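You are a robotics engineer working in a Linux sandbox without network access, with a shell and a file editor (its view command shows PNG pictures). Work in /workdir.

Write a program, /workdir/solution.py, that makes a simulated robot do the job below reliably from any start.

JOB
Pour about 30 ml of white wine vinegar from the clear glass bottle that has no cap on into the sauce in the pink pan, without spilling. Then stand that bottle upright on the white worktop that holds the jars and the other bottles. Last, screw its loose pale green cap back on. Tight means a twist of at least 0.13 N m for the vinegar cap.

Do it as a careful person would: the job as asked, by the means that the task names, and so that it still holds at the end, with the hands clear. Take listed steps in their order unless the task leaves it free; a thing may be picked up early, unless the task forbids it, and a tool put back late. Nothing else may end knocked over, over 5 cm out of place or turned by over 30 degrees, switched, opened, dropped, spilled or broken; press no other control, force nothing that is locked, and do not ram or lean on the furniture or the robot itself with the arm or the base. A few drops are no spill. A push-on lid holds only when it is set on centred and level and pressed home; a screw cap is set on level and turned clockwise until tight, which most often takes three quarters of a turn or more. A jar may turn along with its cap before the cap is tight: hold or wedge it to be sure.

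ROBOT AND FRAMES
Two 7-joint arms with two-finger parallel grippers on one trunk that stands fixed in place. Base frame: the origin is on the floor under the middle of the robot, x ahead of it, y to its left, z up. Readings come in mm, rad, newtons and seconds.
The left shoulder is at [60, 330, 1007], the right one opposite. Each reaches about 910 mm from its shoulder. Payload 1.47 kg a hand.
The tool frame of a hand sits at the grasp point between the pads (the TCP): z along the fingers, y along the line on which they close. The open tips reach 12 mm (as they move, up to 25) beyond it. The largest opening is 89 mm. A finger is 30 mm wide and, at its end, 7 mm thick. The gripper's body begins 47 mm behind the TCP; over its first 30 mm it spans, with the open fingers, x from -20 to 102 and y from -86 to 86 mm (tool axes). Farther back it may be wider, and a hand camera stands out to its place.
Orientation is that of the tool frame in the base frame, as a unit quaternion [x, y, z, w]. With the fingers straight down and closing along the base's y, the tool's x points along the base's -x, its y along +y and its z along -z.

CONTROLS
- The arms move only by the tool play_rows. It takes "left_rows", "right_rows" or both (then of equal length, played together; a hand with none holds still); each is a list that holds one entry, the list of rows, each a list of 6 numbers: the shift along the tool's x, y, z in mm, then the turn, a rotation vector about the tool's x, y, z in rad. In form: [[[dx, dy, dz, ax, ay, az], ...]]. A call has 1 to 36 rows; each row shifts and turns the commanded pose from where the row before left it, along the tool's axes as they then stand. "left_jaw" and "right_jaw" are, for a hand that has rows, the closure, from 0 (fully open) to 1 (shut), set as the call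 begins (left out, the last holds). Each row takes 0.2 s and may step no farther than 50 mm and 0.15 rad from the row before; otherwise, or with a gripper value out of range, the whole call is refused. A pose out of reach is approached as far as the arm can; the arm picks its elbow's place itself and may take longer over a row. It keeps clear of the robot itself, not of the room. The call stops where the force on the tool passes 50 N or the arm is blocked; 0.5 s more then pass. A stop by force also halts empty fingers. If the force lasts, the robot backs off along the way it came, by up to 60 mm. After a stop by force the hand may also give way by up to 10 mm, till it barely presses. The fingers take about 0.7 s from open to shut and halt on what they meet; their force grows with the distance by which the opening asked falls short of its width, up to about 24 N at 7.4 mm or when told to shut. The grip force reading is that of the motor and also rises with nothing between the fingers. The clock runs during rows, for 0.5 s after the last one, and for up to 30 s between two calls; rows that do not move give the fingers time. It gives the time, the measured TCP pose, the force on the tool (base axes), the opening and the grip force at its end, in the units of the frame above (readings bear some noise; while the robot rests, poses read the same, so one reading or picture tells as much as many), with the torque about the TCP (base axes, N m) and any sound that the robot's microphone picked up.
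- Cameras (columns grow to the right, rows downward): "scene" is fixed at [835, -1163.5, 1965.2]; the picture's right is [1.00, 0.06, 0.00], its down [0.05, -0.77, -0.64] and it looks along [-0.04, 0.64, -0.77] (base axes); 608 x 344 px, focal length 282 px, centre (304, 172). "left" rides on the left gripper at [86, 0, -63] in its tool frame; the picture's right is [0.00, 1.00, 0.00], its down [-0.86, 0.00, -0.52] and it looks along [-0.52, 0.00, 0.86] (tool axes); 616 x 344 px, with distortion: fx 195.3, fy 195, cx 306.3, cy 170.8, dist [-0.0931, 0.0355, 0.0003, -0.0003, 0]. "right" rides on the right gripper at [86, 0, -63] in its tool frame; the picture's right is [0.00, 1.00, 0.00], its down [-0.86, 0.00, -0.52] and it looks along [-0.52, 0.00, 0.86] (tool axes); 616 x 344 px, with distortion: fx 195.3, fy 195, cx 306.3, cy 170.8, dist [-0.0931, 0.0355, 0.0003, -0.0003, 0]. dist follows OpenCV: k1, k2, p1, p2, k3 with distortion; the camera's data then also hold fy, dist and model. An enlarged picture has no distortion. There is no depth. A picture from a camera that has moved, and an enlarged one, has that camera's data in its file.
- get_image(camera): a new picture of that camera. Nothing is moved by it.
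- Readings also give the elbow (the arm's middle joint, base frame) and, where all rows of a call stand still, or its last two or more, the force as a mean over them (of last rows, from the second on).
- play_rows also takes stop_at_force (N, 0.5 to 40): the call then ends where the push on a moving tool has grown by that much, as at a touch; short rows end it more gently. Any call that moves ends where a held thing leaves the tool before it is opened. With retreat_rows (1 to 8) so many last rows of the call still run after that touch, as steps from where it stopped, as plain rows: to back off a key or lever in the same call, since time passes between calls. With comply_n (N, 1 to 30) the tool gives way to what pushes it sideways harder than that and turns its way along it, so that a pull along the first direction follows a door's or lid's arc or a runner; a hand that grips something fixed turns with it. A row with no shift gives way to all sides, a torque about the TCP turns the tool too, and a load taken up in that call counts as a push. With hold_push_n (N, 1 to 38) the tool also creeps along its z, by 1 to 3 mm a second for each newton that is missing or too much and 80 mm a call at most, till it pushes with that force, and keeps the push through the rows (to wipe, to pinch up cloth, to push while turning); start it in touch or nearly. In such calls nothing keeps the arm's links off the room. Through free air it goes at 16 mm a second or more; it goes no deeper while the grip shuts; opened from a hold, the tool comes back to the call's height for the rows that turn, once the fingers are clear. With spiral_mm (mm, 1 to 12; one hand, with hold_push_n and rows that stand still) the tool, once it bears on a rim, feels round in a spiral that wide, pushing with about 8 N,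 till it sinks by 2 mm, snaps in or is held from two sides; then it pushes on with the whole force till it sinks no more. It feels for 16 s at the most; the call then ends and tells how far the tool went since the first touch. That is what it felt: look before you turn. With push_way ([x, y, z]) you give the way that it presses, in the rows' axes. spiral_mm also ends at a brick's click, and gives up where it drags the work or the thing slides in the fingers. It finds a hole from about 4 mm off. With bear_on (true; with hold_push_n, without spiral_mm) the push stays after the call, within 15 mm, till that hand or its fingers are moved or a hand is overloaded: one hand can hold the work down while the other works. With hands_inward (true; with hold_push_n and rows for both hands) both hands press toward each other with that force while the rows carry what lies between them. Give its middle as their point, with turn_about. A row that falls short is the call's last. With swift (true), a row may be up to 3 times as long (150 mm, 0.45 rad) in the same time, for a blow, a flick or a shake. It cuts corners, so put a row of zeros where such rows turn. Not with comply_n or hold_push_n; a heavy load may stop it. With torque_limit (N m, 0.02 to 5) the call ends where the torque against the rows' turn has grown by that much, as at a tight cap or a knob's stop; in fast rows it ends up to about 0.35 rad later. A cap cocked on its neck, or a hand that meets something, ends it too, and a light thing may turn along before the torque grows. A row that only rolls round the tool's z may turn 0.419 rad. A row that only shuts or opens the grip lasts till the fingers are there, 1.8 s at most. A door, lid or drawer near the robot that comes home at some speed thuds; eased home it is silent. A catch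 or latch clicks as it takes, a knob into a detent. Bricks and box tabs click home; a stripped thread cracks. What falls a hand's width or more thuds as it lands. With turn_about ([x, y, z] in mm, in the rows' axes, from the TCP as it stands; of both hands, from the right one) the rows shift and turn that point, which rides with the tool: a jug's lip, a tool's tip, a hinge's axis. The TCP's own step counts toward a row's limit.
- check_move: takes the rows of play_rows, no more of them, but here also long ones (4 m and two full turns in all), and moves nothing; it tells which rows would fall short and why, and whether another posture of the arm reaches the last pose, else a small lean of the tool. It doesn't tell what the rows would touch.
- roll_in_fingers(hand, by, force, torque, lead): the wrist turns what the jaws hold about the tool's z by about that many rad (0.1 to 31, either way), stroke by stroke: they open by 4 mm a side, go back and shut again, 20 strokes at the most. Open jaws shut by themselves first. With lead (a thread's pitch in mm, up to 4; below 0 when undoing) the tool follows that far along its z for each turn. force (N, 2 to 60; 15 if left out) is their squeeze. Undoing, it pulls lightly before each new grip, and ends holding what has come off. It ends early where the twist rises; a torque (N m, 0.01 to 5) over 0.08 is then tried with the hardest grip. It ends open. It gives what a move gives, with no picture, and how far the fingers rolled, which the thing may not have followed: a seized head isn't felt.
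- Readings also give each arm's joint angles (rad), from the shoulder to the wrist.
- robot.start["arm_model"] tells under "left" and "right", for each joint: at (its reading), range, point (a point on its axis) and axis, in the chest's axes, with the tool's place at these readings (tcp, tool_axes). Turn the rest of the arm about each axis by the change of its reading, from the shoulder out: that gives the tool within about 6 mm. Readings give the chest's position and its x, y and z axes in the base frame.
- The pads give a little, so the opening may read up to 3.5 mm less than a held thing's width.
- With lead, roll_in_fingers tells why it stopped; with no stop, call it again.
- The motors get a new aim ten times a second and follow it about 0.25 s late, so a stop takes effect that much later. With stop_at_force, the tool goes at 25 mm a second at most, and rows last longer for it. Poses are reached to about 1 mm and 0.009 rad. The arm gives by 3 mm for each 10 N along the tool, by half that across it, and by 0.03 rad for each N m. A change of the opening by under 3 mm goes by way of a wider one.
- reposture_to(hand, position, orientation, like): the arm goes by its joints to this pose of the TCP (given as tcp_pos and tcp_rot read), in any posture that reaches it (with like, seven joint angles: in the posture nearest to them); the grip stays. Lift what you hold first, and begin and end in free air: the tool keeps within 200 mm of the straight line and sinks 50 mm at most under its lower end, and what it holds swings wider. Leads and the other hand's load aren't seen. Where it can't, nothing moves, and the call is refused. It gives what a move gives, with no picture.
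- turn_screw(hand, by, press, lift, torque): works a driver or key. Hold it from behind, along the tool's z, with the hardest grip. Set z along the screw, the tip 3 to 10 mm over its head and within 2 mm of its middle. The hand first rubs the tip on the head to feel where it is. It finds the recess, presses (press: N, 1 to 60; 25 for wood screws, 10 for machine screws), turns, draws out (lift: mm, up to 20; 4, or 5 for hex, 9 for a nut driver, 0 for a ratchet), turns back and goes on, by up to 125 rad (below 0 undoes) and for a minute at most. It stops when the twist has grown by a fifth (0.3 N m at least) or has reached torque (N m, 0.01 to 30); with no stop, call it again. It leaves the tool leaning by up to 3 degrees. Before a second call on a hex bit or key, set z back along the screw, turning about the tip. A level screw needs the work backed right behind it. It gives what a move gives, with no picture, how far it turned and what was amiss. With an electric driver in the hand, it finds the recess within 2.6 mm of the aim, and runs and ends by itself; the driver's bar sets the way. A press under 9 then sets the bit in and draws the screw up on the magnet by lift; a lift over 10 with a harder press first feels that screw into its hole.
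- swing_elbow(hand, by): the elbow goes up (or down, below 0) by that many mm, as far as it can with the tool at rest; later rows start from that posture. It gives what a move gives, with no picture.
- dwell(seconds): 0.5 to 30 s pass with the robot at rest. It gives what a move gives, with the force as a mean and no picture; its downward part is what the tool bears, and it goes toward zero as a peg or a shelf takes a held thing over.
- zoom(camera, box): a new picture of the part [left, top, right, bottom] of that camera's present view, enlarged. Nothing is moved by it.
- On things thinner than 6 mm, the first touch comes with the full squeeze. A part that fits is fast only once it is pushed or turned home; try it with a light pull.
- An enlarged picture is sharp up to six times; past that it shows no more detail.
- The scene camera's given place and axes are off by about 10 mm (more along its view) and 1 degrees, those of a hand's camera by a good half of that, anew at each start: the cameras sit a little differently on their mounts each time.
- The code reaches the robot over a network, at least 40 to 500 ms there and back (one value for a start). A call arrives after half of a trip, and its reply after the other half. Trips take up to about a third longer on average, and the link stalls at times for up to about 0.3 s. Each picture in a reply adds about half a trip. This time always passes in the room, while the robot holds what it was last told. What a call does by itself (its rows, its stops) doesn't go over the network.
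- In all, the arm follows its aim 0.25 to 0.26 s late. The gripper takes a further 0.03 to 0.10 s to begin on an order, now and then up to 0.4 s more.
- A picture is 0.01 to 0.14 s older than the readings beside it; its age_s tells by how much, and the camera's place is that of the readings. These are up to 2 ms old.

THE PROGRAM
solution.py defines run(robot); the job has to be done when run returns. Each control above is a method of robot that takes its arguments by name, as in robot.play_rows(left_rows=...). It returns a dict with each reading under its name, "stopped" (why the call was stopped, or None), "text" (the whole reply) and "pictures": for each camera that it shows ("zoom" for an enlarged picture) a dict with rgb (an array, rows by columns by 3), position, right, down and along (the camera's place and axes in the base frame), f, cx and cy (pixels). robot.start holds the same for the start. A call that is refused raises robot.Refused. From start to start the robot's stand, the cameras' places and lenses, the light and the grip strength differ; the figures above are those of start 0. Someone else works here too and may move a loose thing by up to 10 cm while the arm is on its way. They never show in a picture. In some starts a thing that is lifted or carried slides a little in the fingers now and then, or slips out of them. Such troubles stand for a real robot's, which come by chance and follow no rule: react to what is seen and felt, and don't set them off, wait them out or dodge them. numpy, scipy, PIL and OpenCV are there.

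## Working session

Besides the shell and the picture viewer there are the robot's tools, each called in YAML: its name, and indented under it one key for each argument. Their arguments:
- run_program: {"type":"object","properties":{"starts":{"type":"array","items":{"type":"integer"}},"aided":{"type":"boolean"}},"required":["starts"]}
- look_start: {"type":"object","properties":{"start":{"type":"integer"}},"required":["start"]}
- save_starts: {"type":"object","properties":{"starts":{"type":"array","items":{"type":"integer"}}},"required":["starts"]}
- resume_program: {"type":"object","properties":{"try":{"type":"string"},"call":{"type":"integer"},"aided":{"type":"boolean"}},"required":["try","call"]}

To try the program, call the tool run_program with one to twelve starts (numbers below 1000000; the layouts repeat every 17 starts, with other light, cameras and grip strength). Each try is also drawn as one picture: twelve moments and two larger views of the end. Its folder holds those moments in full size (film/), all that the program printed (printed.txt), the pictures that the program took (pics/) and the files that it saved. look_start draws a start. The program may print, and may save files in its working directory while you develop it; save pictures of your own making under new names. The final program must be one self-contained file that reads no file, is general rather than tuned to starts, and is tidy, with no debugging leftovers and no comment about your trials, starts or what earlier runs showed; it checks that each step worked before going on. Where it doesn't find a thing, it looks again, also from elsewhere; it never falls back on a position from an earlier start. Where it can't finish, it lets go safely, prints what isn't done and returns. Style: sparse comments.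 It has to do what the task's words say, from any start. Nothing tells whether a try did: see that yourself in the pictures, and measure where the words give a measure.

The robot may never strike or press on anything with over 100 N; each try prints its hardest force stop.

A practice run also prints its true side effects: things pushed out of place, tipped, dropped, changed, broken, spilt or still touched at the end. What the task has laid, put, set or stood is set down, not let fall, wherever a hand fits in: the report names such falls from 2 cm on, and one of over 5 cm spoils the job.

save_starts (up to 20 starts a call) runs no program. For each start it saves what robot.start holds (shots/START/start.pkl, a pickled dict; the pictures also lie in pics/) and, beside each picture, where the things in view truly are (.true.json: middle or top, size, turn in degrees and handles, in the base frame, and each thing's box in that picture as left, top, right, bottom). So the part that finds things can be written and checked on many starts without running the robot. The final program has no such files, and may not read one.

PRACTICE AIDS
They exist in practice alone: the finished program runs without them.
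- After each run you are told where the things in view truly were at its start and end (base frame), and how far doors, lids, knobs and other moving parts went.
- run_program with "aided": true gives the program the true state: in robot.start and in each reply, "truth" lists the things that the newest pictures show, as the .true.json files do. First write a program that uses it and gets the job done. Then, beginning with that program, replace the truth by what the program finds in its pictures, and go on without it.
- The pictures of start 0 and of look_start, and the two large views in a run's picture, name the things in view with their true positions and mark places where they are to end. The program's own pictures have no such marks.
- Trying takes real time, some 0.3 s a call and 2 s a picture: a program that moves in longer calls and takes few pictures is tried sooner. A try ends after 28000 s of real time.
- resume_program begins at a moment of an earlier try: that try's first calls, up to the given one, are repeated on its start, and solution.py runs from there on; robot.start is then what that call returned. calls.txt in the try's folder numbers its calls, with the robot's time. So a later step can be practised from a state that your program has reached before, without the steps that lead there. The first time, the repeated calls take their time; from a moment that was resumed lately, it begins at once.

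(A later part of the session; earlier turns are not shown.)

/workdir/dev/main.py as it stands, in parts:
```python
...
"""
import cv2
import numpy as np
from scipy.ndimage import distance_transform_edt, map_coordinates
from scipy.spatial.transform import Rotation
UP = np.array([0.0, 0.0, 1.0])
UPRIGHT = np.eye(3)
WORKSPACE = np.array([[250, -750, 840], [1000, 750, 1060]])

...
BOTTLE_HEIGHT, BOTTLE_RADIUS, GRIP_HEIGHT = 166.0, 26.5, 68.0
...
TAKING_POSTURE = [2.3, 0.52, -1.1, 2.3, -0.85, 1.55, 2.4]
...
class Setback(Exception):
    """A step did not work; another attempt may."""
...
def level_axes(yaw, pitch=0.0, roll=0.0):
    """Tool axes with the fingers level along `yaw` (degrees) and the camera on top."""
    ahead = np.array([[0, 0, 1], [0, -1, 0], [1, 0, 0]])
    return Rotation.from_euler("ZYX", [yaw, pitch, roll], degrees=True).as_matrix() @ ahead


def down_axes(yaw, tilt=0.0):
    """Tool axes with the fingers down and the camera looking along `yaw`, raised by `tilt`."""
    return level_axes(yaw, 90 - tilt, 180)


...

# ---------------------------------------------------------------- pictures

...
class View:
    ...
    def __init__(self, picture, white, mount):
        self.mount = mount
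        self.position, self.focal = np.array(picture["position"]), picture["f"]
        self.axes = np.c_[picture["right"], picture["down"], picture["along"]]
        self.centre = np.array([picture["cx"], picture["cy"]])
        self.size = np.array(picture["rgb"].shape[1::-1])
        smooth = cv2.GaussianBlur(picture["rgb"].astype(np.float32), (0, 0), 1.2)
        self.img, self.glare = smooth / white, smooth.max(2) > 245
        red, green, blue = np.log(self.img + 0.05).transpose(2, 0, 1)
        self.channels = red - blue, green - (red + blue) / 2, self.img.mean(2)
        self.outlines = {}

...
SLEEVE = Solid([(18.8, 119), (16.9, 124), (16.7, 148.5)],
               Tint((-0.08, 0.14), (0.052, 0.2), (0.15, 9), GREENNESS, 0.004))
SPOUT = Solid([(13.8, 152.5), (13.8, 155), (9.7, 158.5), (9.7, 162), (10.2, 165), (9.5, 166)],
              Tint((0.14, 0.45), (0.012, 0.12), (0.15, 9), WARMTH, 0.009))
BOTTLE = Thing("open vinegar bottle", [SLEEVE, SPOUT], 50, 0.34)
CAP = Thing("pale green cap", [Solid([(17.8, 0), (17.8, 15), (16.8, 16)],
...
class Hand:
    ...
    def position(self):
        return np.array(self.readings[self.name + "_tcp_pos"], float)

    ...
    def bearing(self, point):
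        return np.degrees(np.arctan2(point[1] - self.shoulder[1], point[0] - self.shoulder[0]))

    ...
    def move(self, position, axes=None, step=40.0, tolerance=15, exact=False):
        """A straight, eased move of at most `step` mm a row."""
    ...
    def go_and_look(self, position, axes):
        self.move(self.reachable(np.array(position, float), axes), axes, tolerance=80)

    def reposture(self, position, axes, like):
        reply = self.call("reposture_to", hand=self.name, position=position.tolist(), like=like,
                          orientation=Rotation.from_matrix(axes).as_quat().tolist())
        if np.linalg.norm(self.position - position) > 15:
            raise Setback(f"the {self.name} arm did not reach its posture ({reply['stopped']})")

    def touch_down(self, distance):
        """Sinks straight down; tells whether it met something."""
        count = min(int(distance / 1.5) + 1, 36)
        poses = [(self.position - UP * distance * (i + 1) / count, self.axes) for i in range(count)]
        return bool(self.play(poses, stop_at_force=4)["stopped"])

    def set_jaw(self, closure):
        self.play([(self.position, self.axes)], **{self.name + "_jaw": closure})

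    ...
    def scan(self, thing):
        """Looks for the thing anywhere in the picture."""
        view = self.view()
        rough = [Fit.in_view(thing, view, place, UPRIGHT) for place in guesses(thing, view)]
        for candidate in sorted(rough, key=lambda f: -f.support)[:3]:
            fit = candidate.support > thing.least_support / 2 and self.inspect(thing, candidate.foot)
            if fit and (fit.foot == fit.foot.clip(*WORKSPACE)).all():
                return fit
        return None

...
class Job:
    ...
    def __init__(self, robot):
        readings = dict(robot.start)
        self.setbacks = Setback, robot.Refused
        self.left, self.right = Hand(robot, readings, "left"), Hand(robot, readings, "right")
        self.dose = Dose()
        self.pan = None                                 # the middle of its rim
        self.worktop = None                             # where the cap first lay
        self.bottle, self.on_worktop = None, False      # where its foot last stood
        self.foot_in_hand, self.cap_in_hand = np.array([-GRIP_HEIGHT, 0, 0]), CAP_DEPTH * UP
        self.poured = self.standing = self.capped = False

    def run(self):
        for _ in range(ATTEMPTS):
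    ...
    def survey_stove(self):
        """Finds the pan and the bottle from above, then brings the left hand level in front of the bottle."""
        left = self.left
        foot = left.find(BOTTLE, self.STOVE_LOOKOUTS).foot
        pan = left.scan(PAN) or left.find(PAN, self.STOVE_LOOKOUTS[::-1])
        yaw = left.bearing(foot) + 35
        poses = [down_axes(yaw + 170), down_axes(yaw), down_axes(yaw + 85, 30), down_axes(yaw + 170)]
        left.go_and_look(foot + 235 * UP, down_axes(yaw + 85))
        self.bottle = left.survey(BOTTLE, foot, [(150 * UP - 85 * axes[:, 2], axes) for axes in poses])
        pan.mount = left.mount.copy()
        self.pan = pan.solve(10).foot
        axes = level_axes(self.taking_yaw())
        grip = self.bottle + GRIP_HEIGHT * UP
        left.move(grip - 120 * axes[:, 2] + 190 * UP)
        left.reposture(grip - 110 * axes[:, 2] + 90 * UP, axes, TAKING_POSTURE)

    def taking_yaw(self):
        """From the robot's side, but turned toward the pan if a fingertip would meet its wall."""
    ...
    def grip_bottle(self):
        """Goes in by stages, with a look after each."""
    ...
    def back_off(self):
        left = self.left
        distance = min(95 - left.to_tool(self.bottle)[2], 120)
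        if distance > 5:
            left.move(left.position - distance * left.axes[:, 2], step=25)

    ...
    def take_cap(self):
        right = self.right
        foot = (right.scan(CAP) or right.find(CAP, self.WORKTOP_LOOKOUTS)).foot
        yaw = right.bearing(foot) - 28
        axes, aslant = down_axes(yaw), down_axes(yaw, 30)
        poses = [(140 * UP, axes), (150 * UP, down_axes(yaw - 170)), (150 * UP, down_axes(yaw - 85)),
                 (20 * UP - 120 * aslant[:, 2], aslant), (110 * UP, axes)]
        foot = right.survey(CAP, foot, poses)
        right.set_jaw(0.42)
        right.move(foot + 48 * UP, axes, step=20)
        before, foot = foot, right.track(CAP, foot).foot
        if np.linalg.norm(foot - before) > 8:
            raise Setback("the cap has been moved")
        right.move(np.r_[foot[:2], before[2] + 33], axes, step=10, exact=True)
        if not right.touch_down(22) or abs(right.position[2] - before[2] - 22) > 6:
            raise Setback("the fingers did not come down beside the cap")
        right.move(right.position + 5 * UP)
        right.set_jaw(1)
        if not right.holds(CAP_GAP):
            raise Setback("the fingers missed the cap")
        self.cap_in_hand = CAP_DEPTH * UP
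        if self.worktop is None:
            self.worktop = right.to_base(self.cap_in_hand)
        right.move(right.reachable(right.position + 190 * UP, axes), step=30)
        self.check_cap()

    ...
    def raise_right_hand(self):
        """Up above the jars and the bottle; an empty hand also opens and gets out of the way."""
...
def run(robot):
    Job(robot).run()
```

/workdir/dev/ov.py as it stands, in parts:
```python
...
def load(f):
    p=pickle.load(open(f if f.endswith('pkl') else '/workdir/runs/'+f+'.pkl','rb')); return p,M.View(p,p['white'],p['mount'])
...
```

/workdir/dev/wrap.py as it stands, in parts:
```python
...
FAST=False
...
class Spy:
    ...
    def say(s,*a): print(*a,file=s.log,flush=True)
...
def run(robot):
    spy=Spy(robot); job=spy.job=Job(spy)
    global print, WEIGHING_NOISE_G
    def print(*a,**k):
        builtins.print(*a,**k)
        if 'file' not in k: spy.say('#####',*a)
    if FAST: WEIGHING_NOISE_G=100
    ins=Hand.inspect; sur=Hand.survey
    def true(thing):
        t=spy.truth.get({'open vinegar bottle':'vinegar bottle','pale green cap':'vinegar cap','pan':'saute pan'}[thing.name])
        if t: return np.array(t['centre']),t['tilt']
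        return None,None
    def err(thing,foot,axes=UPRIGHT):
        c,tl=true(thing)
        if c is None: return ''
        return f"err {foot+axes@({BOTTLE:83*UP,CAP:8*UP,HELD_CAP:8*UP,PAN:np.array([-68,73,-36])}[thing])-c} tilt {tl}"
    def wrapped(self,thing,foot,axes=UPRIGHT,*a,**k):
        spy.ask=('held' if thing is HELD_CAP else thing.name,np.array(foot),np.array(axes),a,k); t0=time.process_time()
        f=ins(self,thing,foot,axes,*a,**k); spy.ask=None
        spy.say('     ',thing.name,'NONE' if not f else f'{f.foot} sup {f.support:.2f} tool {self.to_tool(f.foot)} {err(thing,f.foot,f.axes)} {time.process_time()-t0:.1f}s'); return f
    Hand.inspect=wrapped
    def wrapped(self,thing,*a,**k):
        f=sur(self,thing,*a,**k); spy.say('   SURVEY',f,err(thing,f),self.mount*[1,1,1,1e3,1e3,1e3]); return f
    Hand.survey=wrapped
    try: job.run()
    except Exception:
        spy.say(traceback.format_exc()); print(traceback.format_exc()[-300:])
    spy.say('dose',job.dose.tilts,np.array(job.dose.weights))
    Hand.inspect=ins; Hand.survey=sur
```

```bash
cd /workdir; python3 - <<'E'
s=open('dev/main.py').read()
def rep(a,b,n=1):
    global s
    assert s.count(a)==n,(a,s.count(a)); s=s.replace(a,b)
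rep('''"""
import cv2
''','''"""
from itertools import cycle

import cv2
''')
rep("[1000, 750, 1060]","[900, 750, 1060]")
rep("[SLEEVE, SPOUT], 50, 0.34)","[SLEEVE, SPOUT], 50, 0.32)")
rep('''        """Looks for the thing anywhere in the picture."""''','''        """Looks for the thing anywhere in the picture, which asks for a better match than a close look does."""''')
rep("if fit and (fit.foot == fit.foot.clip(*WORKSPACE)).all():","if fit and fit.support > 1.6 * thing.least_support and (fit.foot == fit.foot.clip(*WORKSPACE)).all():")
rep('''        self.poured = self.standing = self.capped = False
''','''        self.poured = self.standing = self.capped = False
        self.stove_yaws, self.cap_yaws = cycle((35, 50, 65)), cycle((-28, -53, -78))    # another for each attempt
''')
rep("yaw = left.bearing(foot) + 35","yaw = left.bearing(foot) + next(self.stove_yaws)")
rep('''        left.move(grip - 120 * axes[:, 2] + 190 * UP)
        left.reposture(grip - 110 * axes[:, 2] + 90 * UP, axes, TAKING_POSTURE)
''','''        left.move(grip - 120 * axes[:, 2] + 190 * UP)
        left.reposture(grip - 110 * axes[:, 2] + 130 * UP, axes, TAKING_POSTURE)
''')
rep('''        yaw = right.bearing(foot) - 28
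''','''        yaw = right.bearing(foot) + next(self.cap_yaws)
''')
rep('''        right.move(foot + 48 * UP, axes, step=20)
''','''        if right.touch_down(right.position[2] - foot[2] - 48):
            raise Setback("something beside the cap is in the hand's way")
''')
open('dev/main.py','w').write(s)

import pickle,glob
tab={}
for k in range(37):
    st=pickle.load(open(f'shots/{k}/start.pkl','rb')); tab[k]=[round(float(x),1) for x in st['pictures']['scene']['position']]
open('dev/hooks.py','w').write('''
# ======== dev scenarios
STARTS=%r
exec(open('/workdir/dev/scen.py').read()) if False else None
'''%tab)
print(len({tuple(v) for v in tab.values()}))
E
cat > dev/hooks_body.py <<'E'
def home(spy,job):
    st=spy.start
    for h in (job.left,job.right):
        if h.gap<80: h.set_jaw(0)
        h.reposture(np.array(st[h.name+'_tcp_pos']),Rotation.from_quat(st[h.name+'_tcp_rot']).as_matrix(),st[h.name+'_joint angles'])
def fresh(spy,job):
    new=Job(spy); new.left.readings.update(job.left.readings); spy.job=new; return new
def shift_bottle(spy,job,d):
    left=job.left; job.raise_right_hand(); job.grip_bottle(); old=job.bottle.copy()
    left.move(left.position+12*UP); job.bottle=old+[*d,0]
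    left.move(job.bottle+80*UP,level_axes(job.taking_yaw()),step=15); left.touch_down(25); left.set_jaw(0); job.back_off()
    left.move(left.position+140*UP); job.bottle=old
def shift_cap(spy,job,d,yaw=None):
    right=job.right; job.take_cap(); p=job.worktop+[*d,0]
    axes=down_axes(right.bearing(p)-28 if yaw is None else yaw)
    right.go_and_look(p+120*UP,axes); right.move(p+45*UP,axes,step=10,exact=True); right.touch_down(30); right.set_jaw(.42); job.raise_right_hand()
def once(cls,name,before=None,after=None,nth=1):
    orig=getattr(cls,name); n=[0]
    def wrapped(self,*a,**k):
        n[0]+=1; me=n[0]==nth
        if me and before: before(self)
        r=orig(self,*a,**k)
        if me and after: after(self)
        return r
    setattr(cls,name,wrapped)
def scenario(spy,job):
    pos=spy.start['pictures']['scene']['position']
    k=min(STARTS,key=lambda k:np.linalg.norm(np.subtract(STARTS[k],pos)))
    sc=SCEN.get(k,{}); spy.say('SCENARIO',k,sc); builtins.print('SCENARIO',sc)
    if 'cap' in sc: shift_cap(spy,job,*sc['cap'])
    if 'bottle' in sc: shift_bottle(spy,job,sc['bottle'])
    if 'cap' in sc or 'bottle' in sc:
        if sc.get('late'):
            axes=level_axes(job.taking_yaw()); job.left.move(job.bottle+GRIP_HEIGHT*UP-110*axes[:,2]+130*UP,axes)
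            job.worktop=None; job.cap_yaws=cycle((-28,-53,-78))
        else:
            if job.left.axes[2,2]>-.7: job.left.move(job.left.position+70*UP)
            home(spy,job); job=fresh(spy,job)
    if 'hook' in sc: globals()[sc['hook']](spy,job)
    spy.say('SCENARIO READY'); return job
E
cat > dev/scen.py <<'E'
SCEN={
 0:dict(bottle=(0,95),cap=((70,30),)),
 3:dict(bottle=(78,-42),cap=((58,-58),-40),late=1),
 6:dict(bottle=(0,-95),cap=((0,45),),late=1),
 9:dict(bottle=(55,30),cap=((85,0),-28)),
 1:dict(bottle=(0,-95),cap=((-25,-55),)),
 4:dict(bottle=(0,95),cap=((0,45),),late=1),
 7:dict(bottle=(48,85),cap=((90,35),-50)),
 2:dict(bottle=(0,-95),cap=((70,40),)),
 5:dict(bottle=(70,-68),cap=((-25,40),),late=1),
 8:dict(bottle=(5,95),cap=((30,-75),)),
}
E
sed -i '/^exec/d' dev/hooks.py
python3 - <<'E'
s=open('/workdir/dev/wrap.py').read()
s=s.replace("    try: job.run()\n","    try:\n        if 'scenario' in globals(): job=scenario(spy,job)\n        job.run()\n")
open('/workdir/dev/wrap.py','w').write(s)
E
cat > dev/mk.sh <<'E'
#!/bin/bash
# mk.sh [fast] [scen]
cd /workdir; cat dev/main.py dev/wrap.py > solution.py
[ "$2" = scen ] && cat dev/hooks.py dev/hooks_body.py dev/scen.py >> solution.py
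[ "$1" = fast ] && sed -i 's/^FAST=False/FAST=True/' solution.py
python3 -c "import ast;ast.parse(open('solution.py').read())"; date
E
dev/mk.sh fast scen
```

```text
37
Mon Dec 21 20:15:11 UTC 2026
```

run_program:
  starts: [0,3,6,9,1,4,7,2,5,8]
  aided: true

```text
start 0: the program ran to its end; ended at 487 s after 232 calls; force stops 0; side effects: none; picture: runs/016_start0/film.png
truly, at the start (base frame, mm): vinegar bottle middle [442.0, 172.0, 998.0], turned -59.0 degrees; saute pan middle [617.0, 317.0, 950.0], turned -139.0 degrees; second worktop top [838.0, -433.0, 910.0], turned -90.0 degrees; vinegar cap middle [580.0, -50.0, 918.0], turned -90.0 degrees; garlic powder lid middle [680.0, -155.0, 1002.0], turned -102.0 degrees; teaspoon measure middle [584.0, -209.0, 913.0], turned -78.0 degrees; ground ginger lid middle [710.0, -75.0, 1016.0], turned -82.0 degrees; garlic powder jar middle [680.0, -155.0, 958.0], turned -102.0 degrees; front right burner knob middle [421.0, 90.0, 838.0], turned to 0.0 degrees (shut 0.0, open 160.0); ground ginger jar middle [710.0, -75.0, 965.0], turned -82.0 degrees; garlic bulb middle [680.0, -255.0, 936.0], turned -90.0 degrees; tablespoon measure middle [570.0, -348.0, 914.0], turned -85.0 degrees
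truly, at the end (base frame, mm): vinegar bottle middle [589.0, -83.0, 993.0], turned -101.0 degrees; saute pan middle [617.0, 317.0, 950.0], turned -139.0 degrees; second worktop top [838.0, -433.0, 910.0], turned -90.0 degrees; vinegar cap middle [589.0, -83.0, 1071.0], turned -80.0 degrees; teaspoon measure middle [584.0, -209.0, 913.0], turned -78.0 degrees; garlic powder lid middle [680.0, -155.0, 1002.0], turned -102.0 degrees; garlic powder jar middle [680.0, -155.0, 958.0], turned -102.0 degrees; ground ginger jar middle [710.0, -75.0, 965.0], turned -82.0 degrees; ground ginger lid middle [710.0, -75.0, 1016.0], turned -82.0 degrees; front right burner knob middle [421.0, 90.0, 838.0], turned to 0.0 degrees (shut 0.0, open 160.0); garlic bulb middle [680.0, -255.0, 936.0], turned -90.0 degrees; tablespoon measure middle [570.0, -348.0, 914.0], turned -85.0 degrees; rear right burner knob middle [421.0, 195.0, 838.0], turned to 0.0 degrees (shut 0.0, open 160.0); maple syrup bottle middle [825.0, -100.0, 1001.0], turned -80.0 degrees; maple syrup cap middle [825.0, -100.0, 1088.0], turned -80.0 degrees; second top drawer middle [776.0, -218.0, 788.0], slid to 0.0 (shut 0.0, open 475.0)
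truly, parts that move: front right burner knob turns from 0 (shut) to 160 (open) degrees: 0 at the start, 0 to 0 on the way, 0 at the end; rear right burner knob turns from 0 (shut) to 160 (open) degrees: 0 at the start, 0 to 0 on the way, 0 at the end; second top drawer slides from 0 (shut) to 475 (open) mm: 0 at the start, 0 to 0 on the way, 0 at the end; oven knob turns from 0 (shut) to 240 (open) degrees: 0 at the start, 0 to 0 on the way, 0 at the end; rear left burner knob turns from 0 (shut) to 160 (open) degrees: 0 at the start, 0 to 0 on the way, 0 at the end
SCENARIO {'bottle': (0, 95), 'cap': ((70, 30),)}
Setback: the bottle has slipped
Poured about 29 ml.
Setback: the views of the pale green cap disagree
Setback: the views of the pale green cap disagree
Setback: the views of the pale green cap disagree
Done.

start 3: the program ran to its end; ended at 336 s after 147 calls; force stops 0; side effects: none; picture: runs/016_start3/film.png
truly, at the start (base frame, mm): vinegar bottle middle [442.0, 172.0, 998.0], turned -59.0 degrees; saute pan middle [617.0, 318.0, 950.0], turned -139.0 degrees; second worktop top [838.0, -433.0, 910.0], turned -90.0 degrees; rear right burner knob middle [421.0, 195.0, 838.0], turned to 0.0 degrees (shut 0.0, open 160.0); measuring spoon middle [531.0, 389.0, 918.0], turned -55.0 degrees; front right burner knob middle [421.0, 90.0, 838.0], turned to 0.0 degrees (shut 0.0, open 160.0); vinegar cap middle [580.0, -50.0, 918.0], turned -90.0 degrees; garlic powder lid middle [680.0, -155.0, 1002.0], turned -102.0 degrees; teaspoon measure middle [584.0, -209.0, 913.0], turned -78.0 degrees
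truly, at the end (base frame, mm): vinegar bottle middle [588.0, -80.0, 993.0], turned -100.0 degrees; saute pan middle [617.0, 318.0, 950.0], turned -139.0 degrees; second worktop top [838.0, -433.0, 910.0], turned -90.0 degrees; vinegar cap middle [588.0, -80.0, 1071.0], turned -124.0 degrees; teaspoon measure middle [584.0, -209.0, 913.0], turned -78.0 degrees; garlic powder jar middle [680.0, -155.0, 958.0], turned -102.0 degrees; garlic powder lid middle [680.0, -155.0, 1002.0], turned -102.0 degrees; ground ginger jar middle [710.0, -75.0, 965.0], turned -82.0 degrees; ground ginger lid middle [710.0, -75.0, 1016.0], turned -82.0 degrees; front right burner knob middle [421.0, 90.0, 838.0], turned to 0.0 degrees (shut 0.0, open 160.0); garlic bulb middle [680.0, -255.0, 936.0], turned -90.0 degrees; tablespoon measure middle [570.0, -348.0, 914.0], turned -85.0 degrees; rear right burner knob middle [421.0, 195.0, 838.0], turned to 0.0 degrees (shut 0.0, open 160.0); maple syrup bottle middle [825.0, -100.0, 1001.0], turned -80.0 degrees; maple syrup cap middle [825.0, -100.0, 1088.0], turned -80.0 degrees; second top drawer middle [776.0, -218.0, 788.0], slid to 0.0 (shut 0.0, open 475.0)
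truly, parts that move: rear right burner knob turns from 0 (shut) to 160 (open) degrees: 0 at the start, 0 to 0 on the way, 0 at the end; front right burner knob turns from 0 (shut) to 160 (open) degrees: 0 at the start, 0 to 0 on the way, 0 at the end; second top drawer slides from 0 (shut) to 475 (open) mm: 0 at the start, 0 to 0 on the way, 0 at the end; oven knob turns from 0 (shut) to 240 (open) degrees: 0 at the start, 0 to 0 on the way, 0 at the end
SCENARIO {'bottle': (78, -42), 'cap': ((58, -58), -40), 'late': 1}
Poured about 30 ml.
Done.

start 6: the program ran to its end; ended at 318 s after 160 calls; force stops 0; side effects: none; picture: runs/016_start6/film.png
truly, at the start (base frame, mm): vinegar bottle middle [442.0, 172.0, 998.0], turned -59.0 degrees; saute pan middle [617.0, 317.0, 950.0], turned -139.0 degrees; second worktop top [838.0, -433.0, 910.0], turned -90.0 degrees; vinegar cap middle [580.0, -50.0, 918.0], turned -90.0 degrees; measuring spoon middle [531.0, 389.0, 918.0], turned -55.0 degrees; rear right burner knob middle [421.0, 195.0, 838.0], turned to 0.0 degrees (shut 0.0, open 160.0); front right burner knob middle [421.0, 90.0, 838.0], turned to 0.0 degrees (shut 0.0, open 160.0); garlic powder lid middle [680.0, -155.0, 1002.0], turned -102.0 degrees; ground ginger lid middle [710.0, -75.0, 1016.0], turned -82.0 degrees
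truly, at the end (base frame, mm): vinegar bottle middle [586.0, -74.0, 993.0], turned -101.0 degrees; saute pan middle [617.0, 317.0, 950.0], turned -139.0 degrees; second worktop top [838.0, -433.0, 910.0], turned -90.0 degrees; vinegar cap middle [586.0, -74.0, 1071.0], turned -90.0 degrees; teaspoon measure middle [584.0, -209.0, 913.0], turned -78.0 degrees; garlic powder jar middle [680.0, -155.0, 958.0], turned -102.0 degrees; garlic powder lid middle [680.0, -155.0, 1002.0], turned -102.0 degrees; ground ginger jar middle [710.0, -75.0, 965.0], turned -82.0 degrees; ground ginger lid middle [710.0, -75.0, 1016.0], turned -82.0 degrees; front right burner knob middle [421.0, 90.0, 838.0], turned to 0.0 degrees (shut 0.0, open 160.0); garlic bulb middle [680.0, -255.0, 936.0], turned -90.0 degrees; tablespoon measure middle [570.0, -348.0, 914.0], turned -85.0 degrees; rear right burner knob middle [421.0, 195.0, 838.0], turned to 0.0 degrees (shut 0.0, open 160.0); maple syrup bottle middle [825.0, -100.0, 1001.0], turned -80.0 degrees; maple syrup cap middle [825.0, -100.0, 1088.0], turned -80.0 degrees; second top drawer middle [776.0, -218.0, 788.0], slid to 0.0 (shut 0.0, open 475.0)
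truly, parts that move: rear right burner knob turns from 0 (shut) to 160 (open) degrees: 0 at the start, 0 to 0 on the way, 0 at the end; front right burner knob turns from 0 (shut) to 160 (open) degrees: 0 at the start, 0 to 0 on the way, 0 at the end; second top drawer slides from 0 (shut) to 475 (open) mm: 0 at the start, 0 to 0 on the way, 0 at the end; oven knob turns from 0 (shut) to 240 (open) degrees: 0 at the start, 0 to 0 on the way, 0 at the end
SCENARIO {'bottle': (0, -95), 'cap': ((0, 45),), 'late': 1}
Poured about 30 ml.
Done.

start 9: the program ran to its end; ended at 753 s after 317 calls; force stops 0; side effects: none; picture: runs/016_start9/film.png
truly, at the start (base frame, mm): vinegar bottle middle [442.0, 172.0, 998.0], turned -59.0 degrees; saute pan middle [617.0, 317.0, 950.0], turned -139.0 degrees; second worktop top [838.0, -433.0, 910.0], turned -90.0 degrees; vinegar cap middle [580.0, -50.0, 918.0], turned -90.0 degrees; garlic powder lid middle [680.0, -155.0, 1002.0], turned -102.0 degrees; ground ginger lid middle [710.0, -75.0, 1016.0], turned -82.0 degrees; teaspoon measure middle [584.0, -209.0, 913.0], turned -78.0 degrees; garlic powder jar middle [680.0, -155.0, 958.0], turned -102.0 degrees; front right burner knob middle [421.0, 90.0, 838.0], turned to 0.0 degrees (shut 0.0, open 160.0); ground ginger jar middle [710.0, -75.0, 965.0], turned -82.0 degrees; garlic bulb middle [680.0, -255.0, 936.0], turned -90.0 degrees; tablespoon measure middle [570.0, -348.0, 914.0], turned -85.0 degrees; rear right burner knob middle [421.0, 195.0, 838.0], turned to 0.0 degrees (shut 0.0, open 160.0)
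truly, at the end (base frame, mm): vinegar bottle middle [503.0, 208.0, 998.0], turned -92.0 degrees; saute pan middle [617.0, 317.0, 950.0], turned -139.0 degrees; second worktop top [838.0, -433.0, 910.0], turned -90.0 degrees; rear right burner knob middle [421.0, 195.0, 838.0], turned to 0.0 degrees (shut 0.0, open 160.0); front right burner knob middle [421.0, 90.0, 838.0], turned to 0.0 degrees (shut 0.0, open 160.0); measuring spoon middle [531.0, 389.0, 918.0], turned -55.0 degrees; chilli paste middle [685.0, 246.0, 925.0]; teaspoon measure middle [584.0, -209.0, 913.0], turned -78.0 degrees; tablespoon measure middle [570.0, -348.0, 914.0], turned -85.0 degrees; garlic powder lid middle [680.0, -155.0, 1002.0], turned -102.0 degrees; oven knob middle [421.0, 490.0, 838.0], turned to 0.0 degrees (shut 0.0, open 240.0); vinegar cap middle [665.0, -49.0, 918.0], turned -119.0 degrees; garlic powder jar middle [680.0, -155.0, 958.0], turned -102.0 degrees; garlic bulb middle [680.0, -255.0, 936.0], turned -90.0 degrees; ground ginger lid middle [710.0, -75.0, 1016.0], turned -82.0 degrees; ground ginger jar middle [710.0, -75.0, 965.0], turned -82.0 degrees
truly, parts that move: front right burner knob turns from 0 (shut) to 160 (open) degrees: 0 at the start, 0 to 0 on the way, 0 at the end; rear right burner knob turns from 0 (shut) to 160 (open) degrees: 0 at the start, 0 to 0 on the way, 0 at the end; second top drawer slides from 0 (shut) to 475 (open) mm: 0 at the start, 0 to 0 on the way, 0 at the end; oven knob turns from 0 (shut) to 240 (open) degrees: 0 at the start, 0 to 0 on the way, 0 at the end
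SCENARIO {'bottle': (55, 30), 'cap': ((85, 0), -28)}
Poured about 31 ml.
Setback: the views of the pale green cap disagree
Setback: the fingers did not come down beside the cap
Setback: the fingers did not come down beside the cap
Setback: the views of the pale green cap disagree
Setback: the pale green cap is no longer in view
Setback: the fingers did not come down beside the cap
Setback: the views of the pale green cap disagree
Setback: the pale green cap is no longer in view
Setback: the fingers did not come down beside the cap
Setback: the views of the pale green cap disagree
Not done: standing the bottle on the worktop, screwing the cap on

start 1: the program ran to its end; ended at 397 s after 191 calls; force stops 0; side effects: none; picture: runs/016_start1/film.png
truly, at the start (base frame, mm): vinegar bottle middle [392.0, 172.0, 998.0], turned -59.0 degrees; saute pan middle [567.0, 318.0, 950.0], turned -139.0 degrees; second worktop top [788.0, -433.0, 910.0], turned -90.0 degrees; vinegar cap middle [530.0, -50.0, 918.0], turned -90.0 degrees; ground ginger lid middle [660.0, -75.0, 1016.0], turned -82.0 degrees; garlic powder lid middle [630.0, -155.0, 1002.0], turned -102.0 degrees; garlic powder jar middle [630.0, -155.0, 958.0], turned -102.0 degrees; teaspoon measure middle [534.0, -209.0, 913.0], turned -78.0 degrees; ground ginger jar middle [660.0, -75.0, 965.0], turned -82.0 degrees; front right burner knob middle [371.0, 90.0, 838.0], turned to 0.0 degrees (shut 0.0, open 160.0); maple syrup cap middle [775.0, -100.0, 1088.0], turned -80.0 degrees; garlic bulb middle [630.0, -255.0, 936.0], turned -90.0 degrees; measuring spoon middle [481.0, 389.0, 918.0], turned -55.0 degrees; rear right burner knob middle [371.0, 195.0, 838.0], turned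 to 0.0 degrees (shut 0.0, open 160.0); tablespoon measure middle [520.0, -348.0, 914.0], turned -85.0 degrees; maple syrup bottle middle [775.0, -100.0, 1001.0], turned -80.0 degrees
truly, at the end (base frame, mm): vinegar bottle middle [549.0, -72.0, 993.0], turned -101.0 degrees; saute pan middle [567.0, 318.0, 950.0], turned -139.0 degrees; second worktop top [788.0, -433.0, 910.0], turned -90.0 degrees; vinegar cap middle [549.0, -72.0, 1071.0], turned -100.0 degrees; teaspoon measure middle [534.0, -209.0, 913.0], turned -78.0 degrees; garlic powder jar middle [630.0, -155.0, 958.0], turned -102.0 degrees; garlic powder lid middle [630.0, -155.0, 1002.0], turned -102.0 degrees; ground ginger jar middle [660.0, -75.0, 965.0], turned -82.0 degrees; ground ginger lid middle [660.0, -75.0, 1016.0], turned -82.0 degrees; front right burner knob middle [371.0, 90.0, 838.0], turned to 0.0 degrees (shut 0.0, open 160.0); garlic bulb middle [630.0, -255.0, 936.0], turned -90.0 degrees; tablespoon measure middle [520.0, -348.0, 914.0], turned -85.0 degrees; rear right burner knob middle [371.0, 195.0, 838.0], turned to 0.0 degrees (shut 0.0, open 160.0); maple syrup bottle middle [775.0, -100.0, 1001.0], turned -80.0 degrees; maple syrup cap middle [775.0, -100.0, 1088.0], turned -80.0 degrees; second top drawer middle [726.0, -218.0, 788.0], slid to 0.0 (shut 0.0, open 475.0)
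truly, parts that move: front right burner knob turns from 0 (shut) to 160 (open) degrees: 0 at the start, 0 to 0 on the way, 0 at the end; rear right burner knob turns from 0 (shut) to 160 (open) degrees: 0 at the start, 0 to 0 on the way, 0 at the end; second top drawer slides from 0 (shut) to 475 (open) mm: 0 at the start, 0 to 0 on the way, 0 at the end; oven knob turns from 0 (shut) to 240 (open) degrees: 0 at the start, 0 to 0 on the way, 0 at the end
SCENARIO {'bottle': (0, -95), 'cap': ((-25, -55),)}
Setback: the bottle has slipped
Setback: the bottle has slipped
Poured about 30 ml.
Done.

start 4: the program ran to its end; ended at 380 s after 162 calls; force stops 0; side effects: none; picture: runs/016_start4/film.png
truly, at the start (base frame, mm): vinegar bottle middle [392.0, 172.0, 998.0], turned -59.0 degrees; saute pan middle [567.0, 317.0, 950.0], turned -139.0 degrees; second worktop top [788.0, -433.0, 910.0], turned -90.0 degrees; garlic powder lid middle [630.0, -155.0, 1002.0], turned -102.0 degrees; vinegar cap middle [530.0, -50.0, 918.0], turned -90.0 degrees; ground ginger lid middle [660.0, -75.0, 1016.0], turned -82.0 degrees; teaspoon measure middle [534.0, -209.0, 913.0], turned -78.0 degrees; measuring spoon middle [481.0, 389.0, 918.0], turned -55.0 degrees; garlic powder jar middle [630.0, -155.0, 958.0], turned -102.0 degrees; ground ginger jar middle [660.0, -75.0, 965.0], turned -82.0 degrees; rear right burner knob middle [371.0, 195.0, 838.0], turned to 0.0 degrees (shut 0.0, open 160.0); garlic bulb middle [630.0, -255.0, 936.0], turned -90.0 degrees; maple syrup cap middle [775.0, -100.0, 1088.0], turned -80.0 degrees; front right burner knob middle [371.0, 90.0, 838.0], turned to 0.0 degrees (shut 0.0, open 160.0); tablespoon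 measure middle [520.0, -348.0, 914.0], turned -85.0 degrees; chilli paste middle [635.0, 246.0, 925.0]
truly, at the end (base frame, mm): vinegar bottle middle [550.0, -58.0, 993.0], turned -101.0 degrees; saute pan middle [567.0, 317.0, 950.0], turned -139.0 degrees; second worktop top [788.0, -433.0, 910.0], turned -90.0 degrees; vinegar cap middle [550.0, -58.0, 1071.0], turned -99.0 degrees; teaspoon measure middle [534.0, -209.0, 913.0], turned -78.0 degrees; garlic powder lid middle [630.0, -155.0, 1002.0], turned -102.0 degrees; garlic powder jar middle [630.0, -155.0, 958.0], turned -102.0 degrees; ground ginger jar middle [660.0, -75.0, 965.0], turned -82.0 degrees; ground ginger lid middle [660.0, -75.0, 1016.0], turned -82.0 degrees; front right burner knob middle [371.0, 90.0, 838.0], turned to 0.0 degrees (shut 0.0, open 160.0); garlic bulb middle [630.0, -255.0, 936.0], turned -90.0 degrees; tablespoon measure middle [520.0, -348.0, 914.0], turned -85.0 degrees; rear right burner knob middle [371.0, 195.0, 838.0], turned to 0.0 degrees (shut 0.0, open 160.0); maple syrup bottle middle [775.0, -100.0, 1001.0], turned -80.0 degrees; maple syrup cap middle [775.0, -100.0, 1088.0], turned -80.0 degrees; chilli paste middle [635.0, 246.0, 925.0]
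truly, parts that move: rear right burner knob turns from 0 (shut) to 160 (open) degrees: 0 at the start, 0 to 0 on the way, 0 at the end; front right burner knob turns from 0 (shut) to 160 (open) degrees: 0 at the start, 0 to 0 on the way, 0 at the end; second top drawer slides from 0 (shut) to 475 (open) mm: 0 at the start, 0 to 0 on the way, 0 at the end; oven knob turns from 0 (shut) to 240 (open) degrees: 0 at the start, 0 to 0 on the way, 0 at the end; rear left burner knob turns from 0 (shut) to 160 (open) degrees: 0 at the start, 0 to 0 on the way, 0 at the end
SCENARIO {'bottle': (0, 95), 'cap': ((0, 45),), 'late': 1}
Setback: the bottle has slipped
Poured about 29 ml.
Done.

start 7: the program ran to its end; ended at 483 s after 192 calls; force stops 0; side effects: none; picture: runs/016_start7/film.png
truly, at the start (base frame, mm): vinegar bottle middle [392.0, 172.0, 998.0], turned -59.0 degrees; saute pan middle [567.0, 317.0, 950.0], turned -139.0 degrees; second worktop top [788.0, -433.0, 910.0], turned -90.0 degrees; vinegar cap middle [530.0, -50.0, 918.0], turned -90.0 degrees; garlic powder lid middle [630.0, -155.0, 1002.0], turned -102.0 degrees; ground ginger lid middle [660.0, -75.0, 1016.0], turned -82.0 degrees; teaspoon measure middle [534.0, -209.0, 913.0], turned -78.0 degrees; garlic powder jar middle [630.0, -155.0, 958.0], turned -102.0 degrees; ground ginger jar middle [660.0, -75.0, 965.0], turned -82.0 degrees; measuring spoon middle [481.0, 389.0, 918.0], turned -55.0 degrees; rear right burner knob middle [371.0, 195.0, 838.0], turned to 0.0 degrees (shut 0.0, open 160.0); maple syrup cap middle [775.0, -100.0, 1088.0], turned -80.0 degrees; front right burner knob middle [371.0, 90.0, 838.0], turned to 0.0 degrees (shut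 0.0, open 160.0); garlic bulb middle [630.0, -255.0, 936.0], turned -90.0 degrees; chilli paste middle [635.0, 246.0, 925.0]; tablespoon measure middle [520.0, -348.0, 914.0], turned -85.0 degrees
truly, at the end (base frame, mm): vinegar bottle middle [566.0, -58.0, 993.0], turned -102.0 degrees; saute pan middle [567.0, 317.0, 950.0], turned -139.0 degrees; second worktop top [788.0, -433.0, 910.0], turned -90.0 degrees; vinegar cap middle [566.0, -58.0, 1071.0], turned -152.0 degrees; teaspoon measure middle [534.0, -209.0, 913.0], turned -78.0 degrees; garlic powder lid middle [630.0, -155.0, 1002.0], turned -102.0 degrees; garlic powder jar middle [630.0, -155.0, 958.0], turned -102.0 degrees; ground ginger jar middle [660.0, -75.0, 965.0], turned -82.0 degrees; ground ginger lid middle [660.0, -75.0, 1016.0], turned -82.0 degrees; front right burner knob middle [371.0, 90.0, 838.0], turned to 0.0 degrees (shut 0.0, open 160.0); garlic bulb middle [630.0, -255.0, 936.0], turned -90.0 degrees; tablespoon measure middle [520.0, -348.0, 914.0], turned -85.0 degrees; maple syrup bottle middle [775.0, -100.0, 1001.0], turned -80.0 degrees; rear right burner knob middle [371.0, 195.0, 838.0], turned to 0.0 degrees (shut 0.0, open 160.0); maple syrup cap middle [775.0, -100.0, 1088.0], turned -80.0 degrees; second top drawer middle [726.0, -218.0, 788.0], slid to 0.0 (shut 0.0, open 475.0)
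truly, parts that move: rear right burner knob turns from 0 (shut) to 160 (open) degrees: 0 at the start, 0 to 0 on the way, 0 at the end; front right burner knob turns from 0 (shut) to 160 (open) degrees: 0 at the start, 0 to 0 on the way, 0 at the end; second top drawer slides from 0 (shut) to 475 (open) mm: 0 at the start, 0 to 0 on the way, 0 at the end; oven knob turns from 0 (shut) to 240 (open) degrees: 0 at the start, 0 to 0 on the way, 0 at the end
SCENARIO {'bottle': (48, 85), 'cap': ((90, 35), -50)}
Setback: the bottle has slipped
Setback: the bottle has slipped
Poured about 29 ml.
Done.

start 2: the program ran to its end; ended at 407 s after 167 calls; force stops 0; side effects: none; picture: runs/016_start2/film.png
truly, at the start (base frame, mm): vinegar bottle middle [442.0, 122.0, 998.0], turned -59.0 degrees; saute pan middle [617.0, 267.0, 950.0], turned -139.0 degrees; second worktop top [838.0, -483.0, 910.0], turned -90.0 degrees; vinegar cap middle [580.0, -100.0, 918.0], turned -90.0 degrees; garlic powder lid middle [680.0, -205.0, 1002.0], turned -102.0 degrees; teaspoon measure middle [584.0, -259.0, 913.0], turned -78.0 degrees; ground ginger lid middle [710.0, -125.0, 1016.0], turned -82.0 degrees; garlic powder jar middle [680.0, -205.0, 958.0], turned -102.0 degrees; front right burner knob middle [421.0, 40.0, 838.0], turned to 0.0 degrees (shut 0.0, open 160.0); ground ginger jar middle [710.0, -125.0, 965.0], turned -82.0 degrees; measuring spoon middle [531.0, 339.0, 918.0], turned -55.0 degrees; tablespoon measure middle [570.0, -398.0, 914.0], turned -85.0 degrees; garlic bulb middle [680.0, -305.0, 936.0], turned -90.0 degrees
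truly, at the end (base frame, mm): vinegar bottle middle [598.0, -113.0, 993.0], turned -101.0 degrees; saute pan middle [617.0, 267.0, 950.0], turned -139.0 degrees; second worktop top [838.0, -483.0, 910.0], turned -90.0 degrees; vinegar cap middle [598.0, -113.0, 1071.0], turned -96.0 degrees; teaspoon measure middle [584.0, -259.0, 913.0], turned -78.0 degrees; garlic powder jar middle [680.0, -205.0, 958.0], turned -102.0 degrees; garlic powder lid middle [680.0, -205.0, 1002.0], turned -102.0 degrees; ground ginger jar middle [710.0, -125.0, 965.0], turned -82.0 degrees; ground ginger lid middle [710.0, -125.0, 1016.0], turned -82.0 degrees; front right burner knob middle [421.0, 40.0, 838.0], turned to 0.0 degrees (shut 0.0, open 160.0); garlic bulb middle [680.0, -305.0, 936.0], turned -90.0 degrees; tablespoon measure middle [570.0, -398.0, 914.0], turned -85.0 degrees; rear right burner knob middle [421.0, 145.0, 838.0], turned to 0.0 degrees (shut 0.0, open 160.0); maple syrup bottle middle [825.0, -150.0, 1001.0], turned -80.0 degrees; maple syrup cap middle [825.0, -150.0, 1088.0], turned -80.0 degrees; second top drawer middle [776.0, -268.0, 788.0], slid to 0.0 (shut 0.0, open 475.0)
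truly, parts that move: front right burner knob turns from 0 (shut) to 160 (open) degrees: 0 at the start, 0 to 0 on the way, 0 at the end; rear right burner knob turns from 0 (shut) to 160 (open) degrees: 0 at the start, 0 to 0 on the way, 0 at the end; second top drawer slides from 0 (shut) to 475 (open) mm: 0 at the start, 0 to 0 on the way, 0 at the end; oven knob turns from 0 (shut) to 240 (open) degrees: 0 at the start, 0 to 0 on the way, 0 at the end
SCENARIO {'bottle': (0, -95), 'cap': ((70, 40),)}
Poured about 28 ml.
Done.

start 5: the program ran to its end; ended at 315 s after 154 calls; force stops 0; side effects: none; picture: runs/016_start5/film.png
truly, at the start (base frame, mm): vinegar bottle middle [442.0, 122.0, 998.0], turned -59.0 degrees; saute pan middle [617.0, 267.0, 950.0], turned -139.0 degrees; second worktop top [838.0, -483.0, 910.0], turned -90.0 degrees; measuring spoon middle [531.0, 339.0, 918.0], turned -55.0 degrees; rear right burner knob middle [421.0, 145.0, 838.0], turned to 0.0 degrees (shut 0.0, open 160.0); front right burner knob middle [421.0, 40.0, 838.0], turned to 0.0 degrees (shut 0.0, open 160.0)
truly, at the end (base frame, mm): vinegar bottle middle [597.0, -110.0, 993.0], turned -101.0 degrees; saute pan middle [617.0, 267.0, 950.0], turned -139.0 degrees; second worktop top [838.0, -483.0, 910.0], turned -90.0 degrees; vinegar cap middle [597.0, -110.0, 1071.0], turned -96.0 degrees; teaspoon measure middle [584.0, -259.0, 913.0], turned -78.0 degrees; garlic powder lid middle [680.0, -205.0, 1002.0], turned -102.0 degrees; garlic powder jar middle [680.0, -205.0, 958.0], turned -102.0 degrees; ground ginger jar middle [710.0, -125.0, 965.0], turned -82.0 degrees; ground ginger lid middle [710.0, -125.0,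 1016.0], turned -82.0 degrees; front right burner knob middle [421.0, 40.0, 838.0], turned to 0.0 degrees (shut 0.0, open 160.0); garlic bulb middle [680.0, -305.0, 936.0], turned -90.0 degrees; rear right burner knob middle [421.0, 145.0, 838.0], turned to 0.0 degrees (shut 0.0, open 160.0); tablespoon measure middle [570.0, -398.0, 914.0], turned -85.0 degrees; maple syrup bottle middle [825.0, -150.0, 1001.0], turned -80.0 degrees; maple syrup cap middle [825.0, -150.0, 1088.0], turned -80.0 degrees; second top drawer middle [776.0, -268.0, 788.0], slid to 0.0 (shut 0.0, open 475.0)
truly, parts that move: rear right burner knob turns from 0 (shut) to 160 (open) degrees: 0 at the start, 0 to 0 on the way, 0 at the end; front right burner knob turns from 0 (shut) to 160 (open) degrees: 0 at the start, 0 to 0 on the way, 0 at the end; second top drawer slides from 0 (shut) to 475 (open) mm: 0 at the start, 0 to 0 on the way, 0 at the end; oven knob turns from 0 (shut) to 240 (open) degrees: 0 at the start, 0 to 0 on the way, 0 at the end
SCENARIO {'bottle': (70, -68), 'cap': ((-25, 40),), 'late': 1}
Poured about 29 ml.
Done.

start 8: the program ran to its end; ended at 376 s after 168 calls; force stops 0; side effects: none; picture: runs/016_start8/film.png
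truly, at the start (base frame, mm): vinegar bottle middle [442.0, 122.0, 998.0], turned -59.0 degrees; saute pan middle [617.0, 267.0, 950.0], turned -139.0 degrees; second worktop top [838.0, -483.0, 910.0], turned -90.0 degrees; vinegar cap middle [580.0, -100.0, 918.0], turned -90.0 degrees; garlic powder lid middle [680.0, -205.0, 1002.0], turned -102.0 degrees; ground ginger lid middle [710.0, -125.0, 1016.0], turned -82.0 degrees; teaspoon measure middle [584.0, -259.0, 913.0], turned -78.0 degrees; front right burner knob middle [421.0, 40.0, 838.0], turned to 0.0 degrees (shut 0.0, open 160.0); garlic powder jar middle [680.0, -205.0, 958.0], turned -102.0 degrees; ground ginger jar middle [710.0, -125.0, 965.0], turned -82.0 degrees
truly, at the end (base frame, mm): vinegar bottle middle [599.0, -125.0, 993.0], turned -100.0 degrees; saute pan middle [617.0, 267.0, 950.0], turned -139.0 degrees; second worktop top [838.0, -483.0, 910.0], turned -90.0 degrees; vinegar cap middle [599.0, -125.0, 1071.0], turned -95.0 degrees; teaspoon measure middle [584.0, -259.0, 913.0], turned -78.0 degrees; garlic powder jar middle [680.0, -205.0, 958.0], turned -102.0 degrees; garlic powder lid middle [680.0, -205.0, 1002.0], turned -102.0 degrees; ground ginger jar middle [710.0, -125.0, 965.0], turned -82.0 degrees; ground ginger lid middle [710.0, -125.0, 1016.0], turned -82.0 degrees; front right burner knob middle [421.0, 40.0, 838.0], turned to 0.0 degrees (shut 0.0, open 160.0); garlic bulb middle [680.0, -305.0, 936.0], turned -90.0 degrees; tablespoon measure middle [570.0, -398.0, 914.0], turned -85.0 degrees; maple syrup bottle middle [825.0, -150.0, 1001.0], turned -80.0 degrees; rear right burner knob middle [421.0, 145.0, 838.0], turned to 0.0 degrees (shut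 0.0, open 160.0); maple syrup cap middle [825.0, -150.0, 1088.0], turned -80.0 degrees; second top drawer middle [776.0, -268.0, 788.0], slid to 0.0 (shut 0.0, open 475.0)
truly, parts that move: front right burner knob turns from 0 (shut) to 160 (open) degrees: 0 at the start, 0 to 0 on the way, 0 at the end; rear right burner knob turns from 0 (shut) to 160 (open) degrees: 0 at the start, 0 to 0 on the way, 0 at the end; second top drawer slides from 0 (shut) to 475 (open) mm: 0 at the start, 0 to 0 on the way, 0 at the end; oven knob turns from 0 (shut) to 240 (open) degrees: 0 at the start, 0 to 0 on the way, 0 at the end; rear left burner knob turns from 0 (shut) to 160 (open) degrees: 0 at the start, 0 to 0 on the way, 0 at the end
SCENARIO {'bottle': (5, 95), 'cap': ((30, -75),)}
Poured about 28 ml.
Done.
```

```bash
cd /workdir; for s in 0 1 4 7; do echo == $s; grep -B5 'Setback: the bottle has slipped' runs/016_start$s/log.txt | grep -v ' pic ' | cut -c1-200; done; grep '!!!!!' runs/016_*/log.txt | cut -c1-300
```

```text
== 0
      open vinegar bottle [444.8 273.1 915. ] sup 0.73 tool [-67.7  -0.5   2.6] err [0.8 2.1 0. ] tilt 0 1.3s
90 191.5 lift_bottle>grip_bottle>set_jaw l [443.7 270.5 982.5]  50.6 23.3 [ 2.1  0.4 -1.3  2.5 -1.2  1.4  2.5]  
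91 193.8 lift_bottle>move l [ 443.2  270.5 1107.2]  50.6 24.1 [ 2.7  0.5 -2.   2.4 -1.1  1.4  2.1]  
      open vinegar bottle [ 443.4  272.9 1015. ] sup 0.77 tool [-92.2  -1.2   2. ] err [0.2 1.8 1. ] tilt 1 1.3s
##### Setback: the bottle has slipped
== 1
86 182.9 lift_bottle>grip_bottle>move>move l [392.4  74.  981.2]  88.5 0.1 [ 2.4  0.4 -1.1  2.4 -1.2  1.4  2.5]  
      open vinegar bottle [395.3  77.  914.6] sup 0.76 tool [-66.6  -0.9   4.1] err [ 0.3 -0.  -0.4] tilt 0 1.3s
88 186.0 lift_bottle>grip_bottle>set_jaw l [392.4  74.1 981.3]  50.7 23.0 [ 2.4  0.4 -1.1  2.4 -1.2  1.4  2.5]  
89 188.2 lift_bottle>move l [ 392.7   74.1 1105.8]  32.9 23.0 [ 2.5 -0.2 -1.2  2.3 -1.5  2.   2.3]  
##### Setback: the bottle has slipped
--
99 202.7 lift_bottle>grip_bottle>move l [400.   77.  982.9]  89.1 0.0 [ 2.3  0.4 -1.1  2.4 -1.2  1.4  2.5]  
      open vinegar bottle [403.   78.4 914.6] sup 0.78 tool [-68.3   0.5   3.1] err [-0.  -0.6 -0.4] tilt 0 1.3s
101 205.7 lift_bottle>grip_bottle>set_jaw l [400.   76.9 982.9]  51.3 22.6 [ 2.3  0.4 -1.1  2.4 -1.2  1.4  2.5]  
102 207.9 lift_bottle>move l [ 399.4   78.2 1106.8]  32.6 22.9 [ 2.5 -0.2 -1.2  2.3 -1.5  2.   2.3]  
##### Setback: the bottle has slipped
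== 4
70 156.7 lift_bottle>grip_bottle>move l [395.1 270.3 981.8]  88.2 0.0 [ 2.3  0.1 -1.4  2.6 -1.2  1.7  2.6]  
      open vinegar bottle [396.5 272.9 913.9] sup 0.63 tool [-67.9  -0.3   2.7] err [ 1.5  1.9 -1.1] tilt 0 1.2s
72 160.4 lift_bottle>grip_bottle>set_jaw l [395.  270.1 981.8]  50.8 25.5 [ 2.3  0.1 -1.4  2.6 -1.2  1.7  2.6]  
73 162.8 lift_bottle>move l [ 396.1  269.2 1108.4]  19.6 25.6 [ 2.1 -0.5 -0.9  2.5 -1.5  2.3  2.3]  
##### Setback: the bottle has slipped
== 7
86 223.0 lift_bottle>grip_bottle>move l [442.5 256.8 981.4]  88.6 0.1 [ 1.  -0.4 -0.2  3.  -2.   1.4  2.6]  
      open vinegar bottle [445.4 257.8 915.4] sup 0.71 tool [-66.   -0.1   3. ] err [ 1.4 -0.2  0.4] tilt 0 1.0s
88 226.6 lift_bottle>grip_bottle>set_jaw l [442.3 256.9 981.2]  50.8 20.5 [ 1.  -0.4 -0.2  3.  -2.   1.4  2.6]  
89 229.2 lift_bottle>move l [ 442.   256.7 1106.1]  32.7 20.8 [ 0.9 -0.8 -0.2  2.9 -1.9  1.3  2.1]  
##### Setback: the bottle has slipped
--
100 250.4 lift_bottle>grip_bottle>move>move l [449.3 256.5 982. ]  88.7 0.1 [ 0.8 -0.4 -0.1  2.9 -2.   1.4  2.6]  
      open vinegar bottle [453.4 258.6 916. ] sup 0.67 tool [-66.   -0.4   4.6] err [3.4 0.6 1. ] tilt 0 1.3s
102 254.3 lift_bottle>grip_bottle>set_jaw l [449.3 256.7 982.1]  51.3 20.7 [ 0.8 -0.4 -0.1  2.9 -2.   1.4  2.6]  
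103 257.3 lift_bottle>move l [ 447.7  257.  1107.6]  0.0 16.7 [ 0.8 -0.8 -0.1  2.9 -1.9  1.2  2.1]  ['stopped in row 8 (left hand): the held thing left the tool; the commanded pose is now the measured
##### Setback: the bottle has slipped
```

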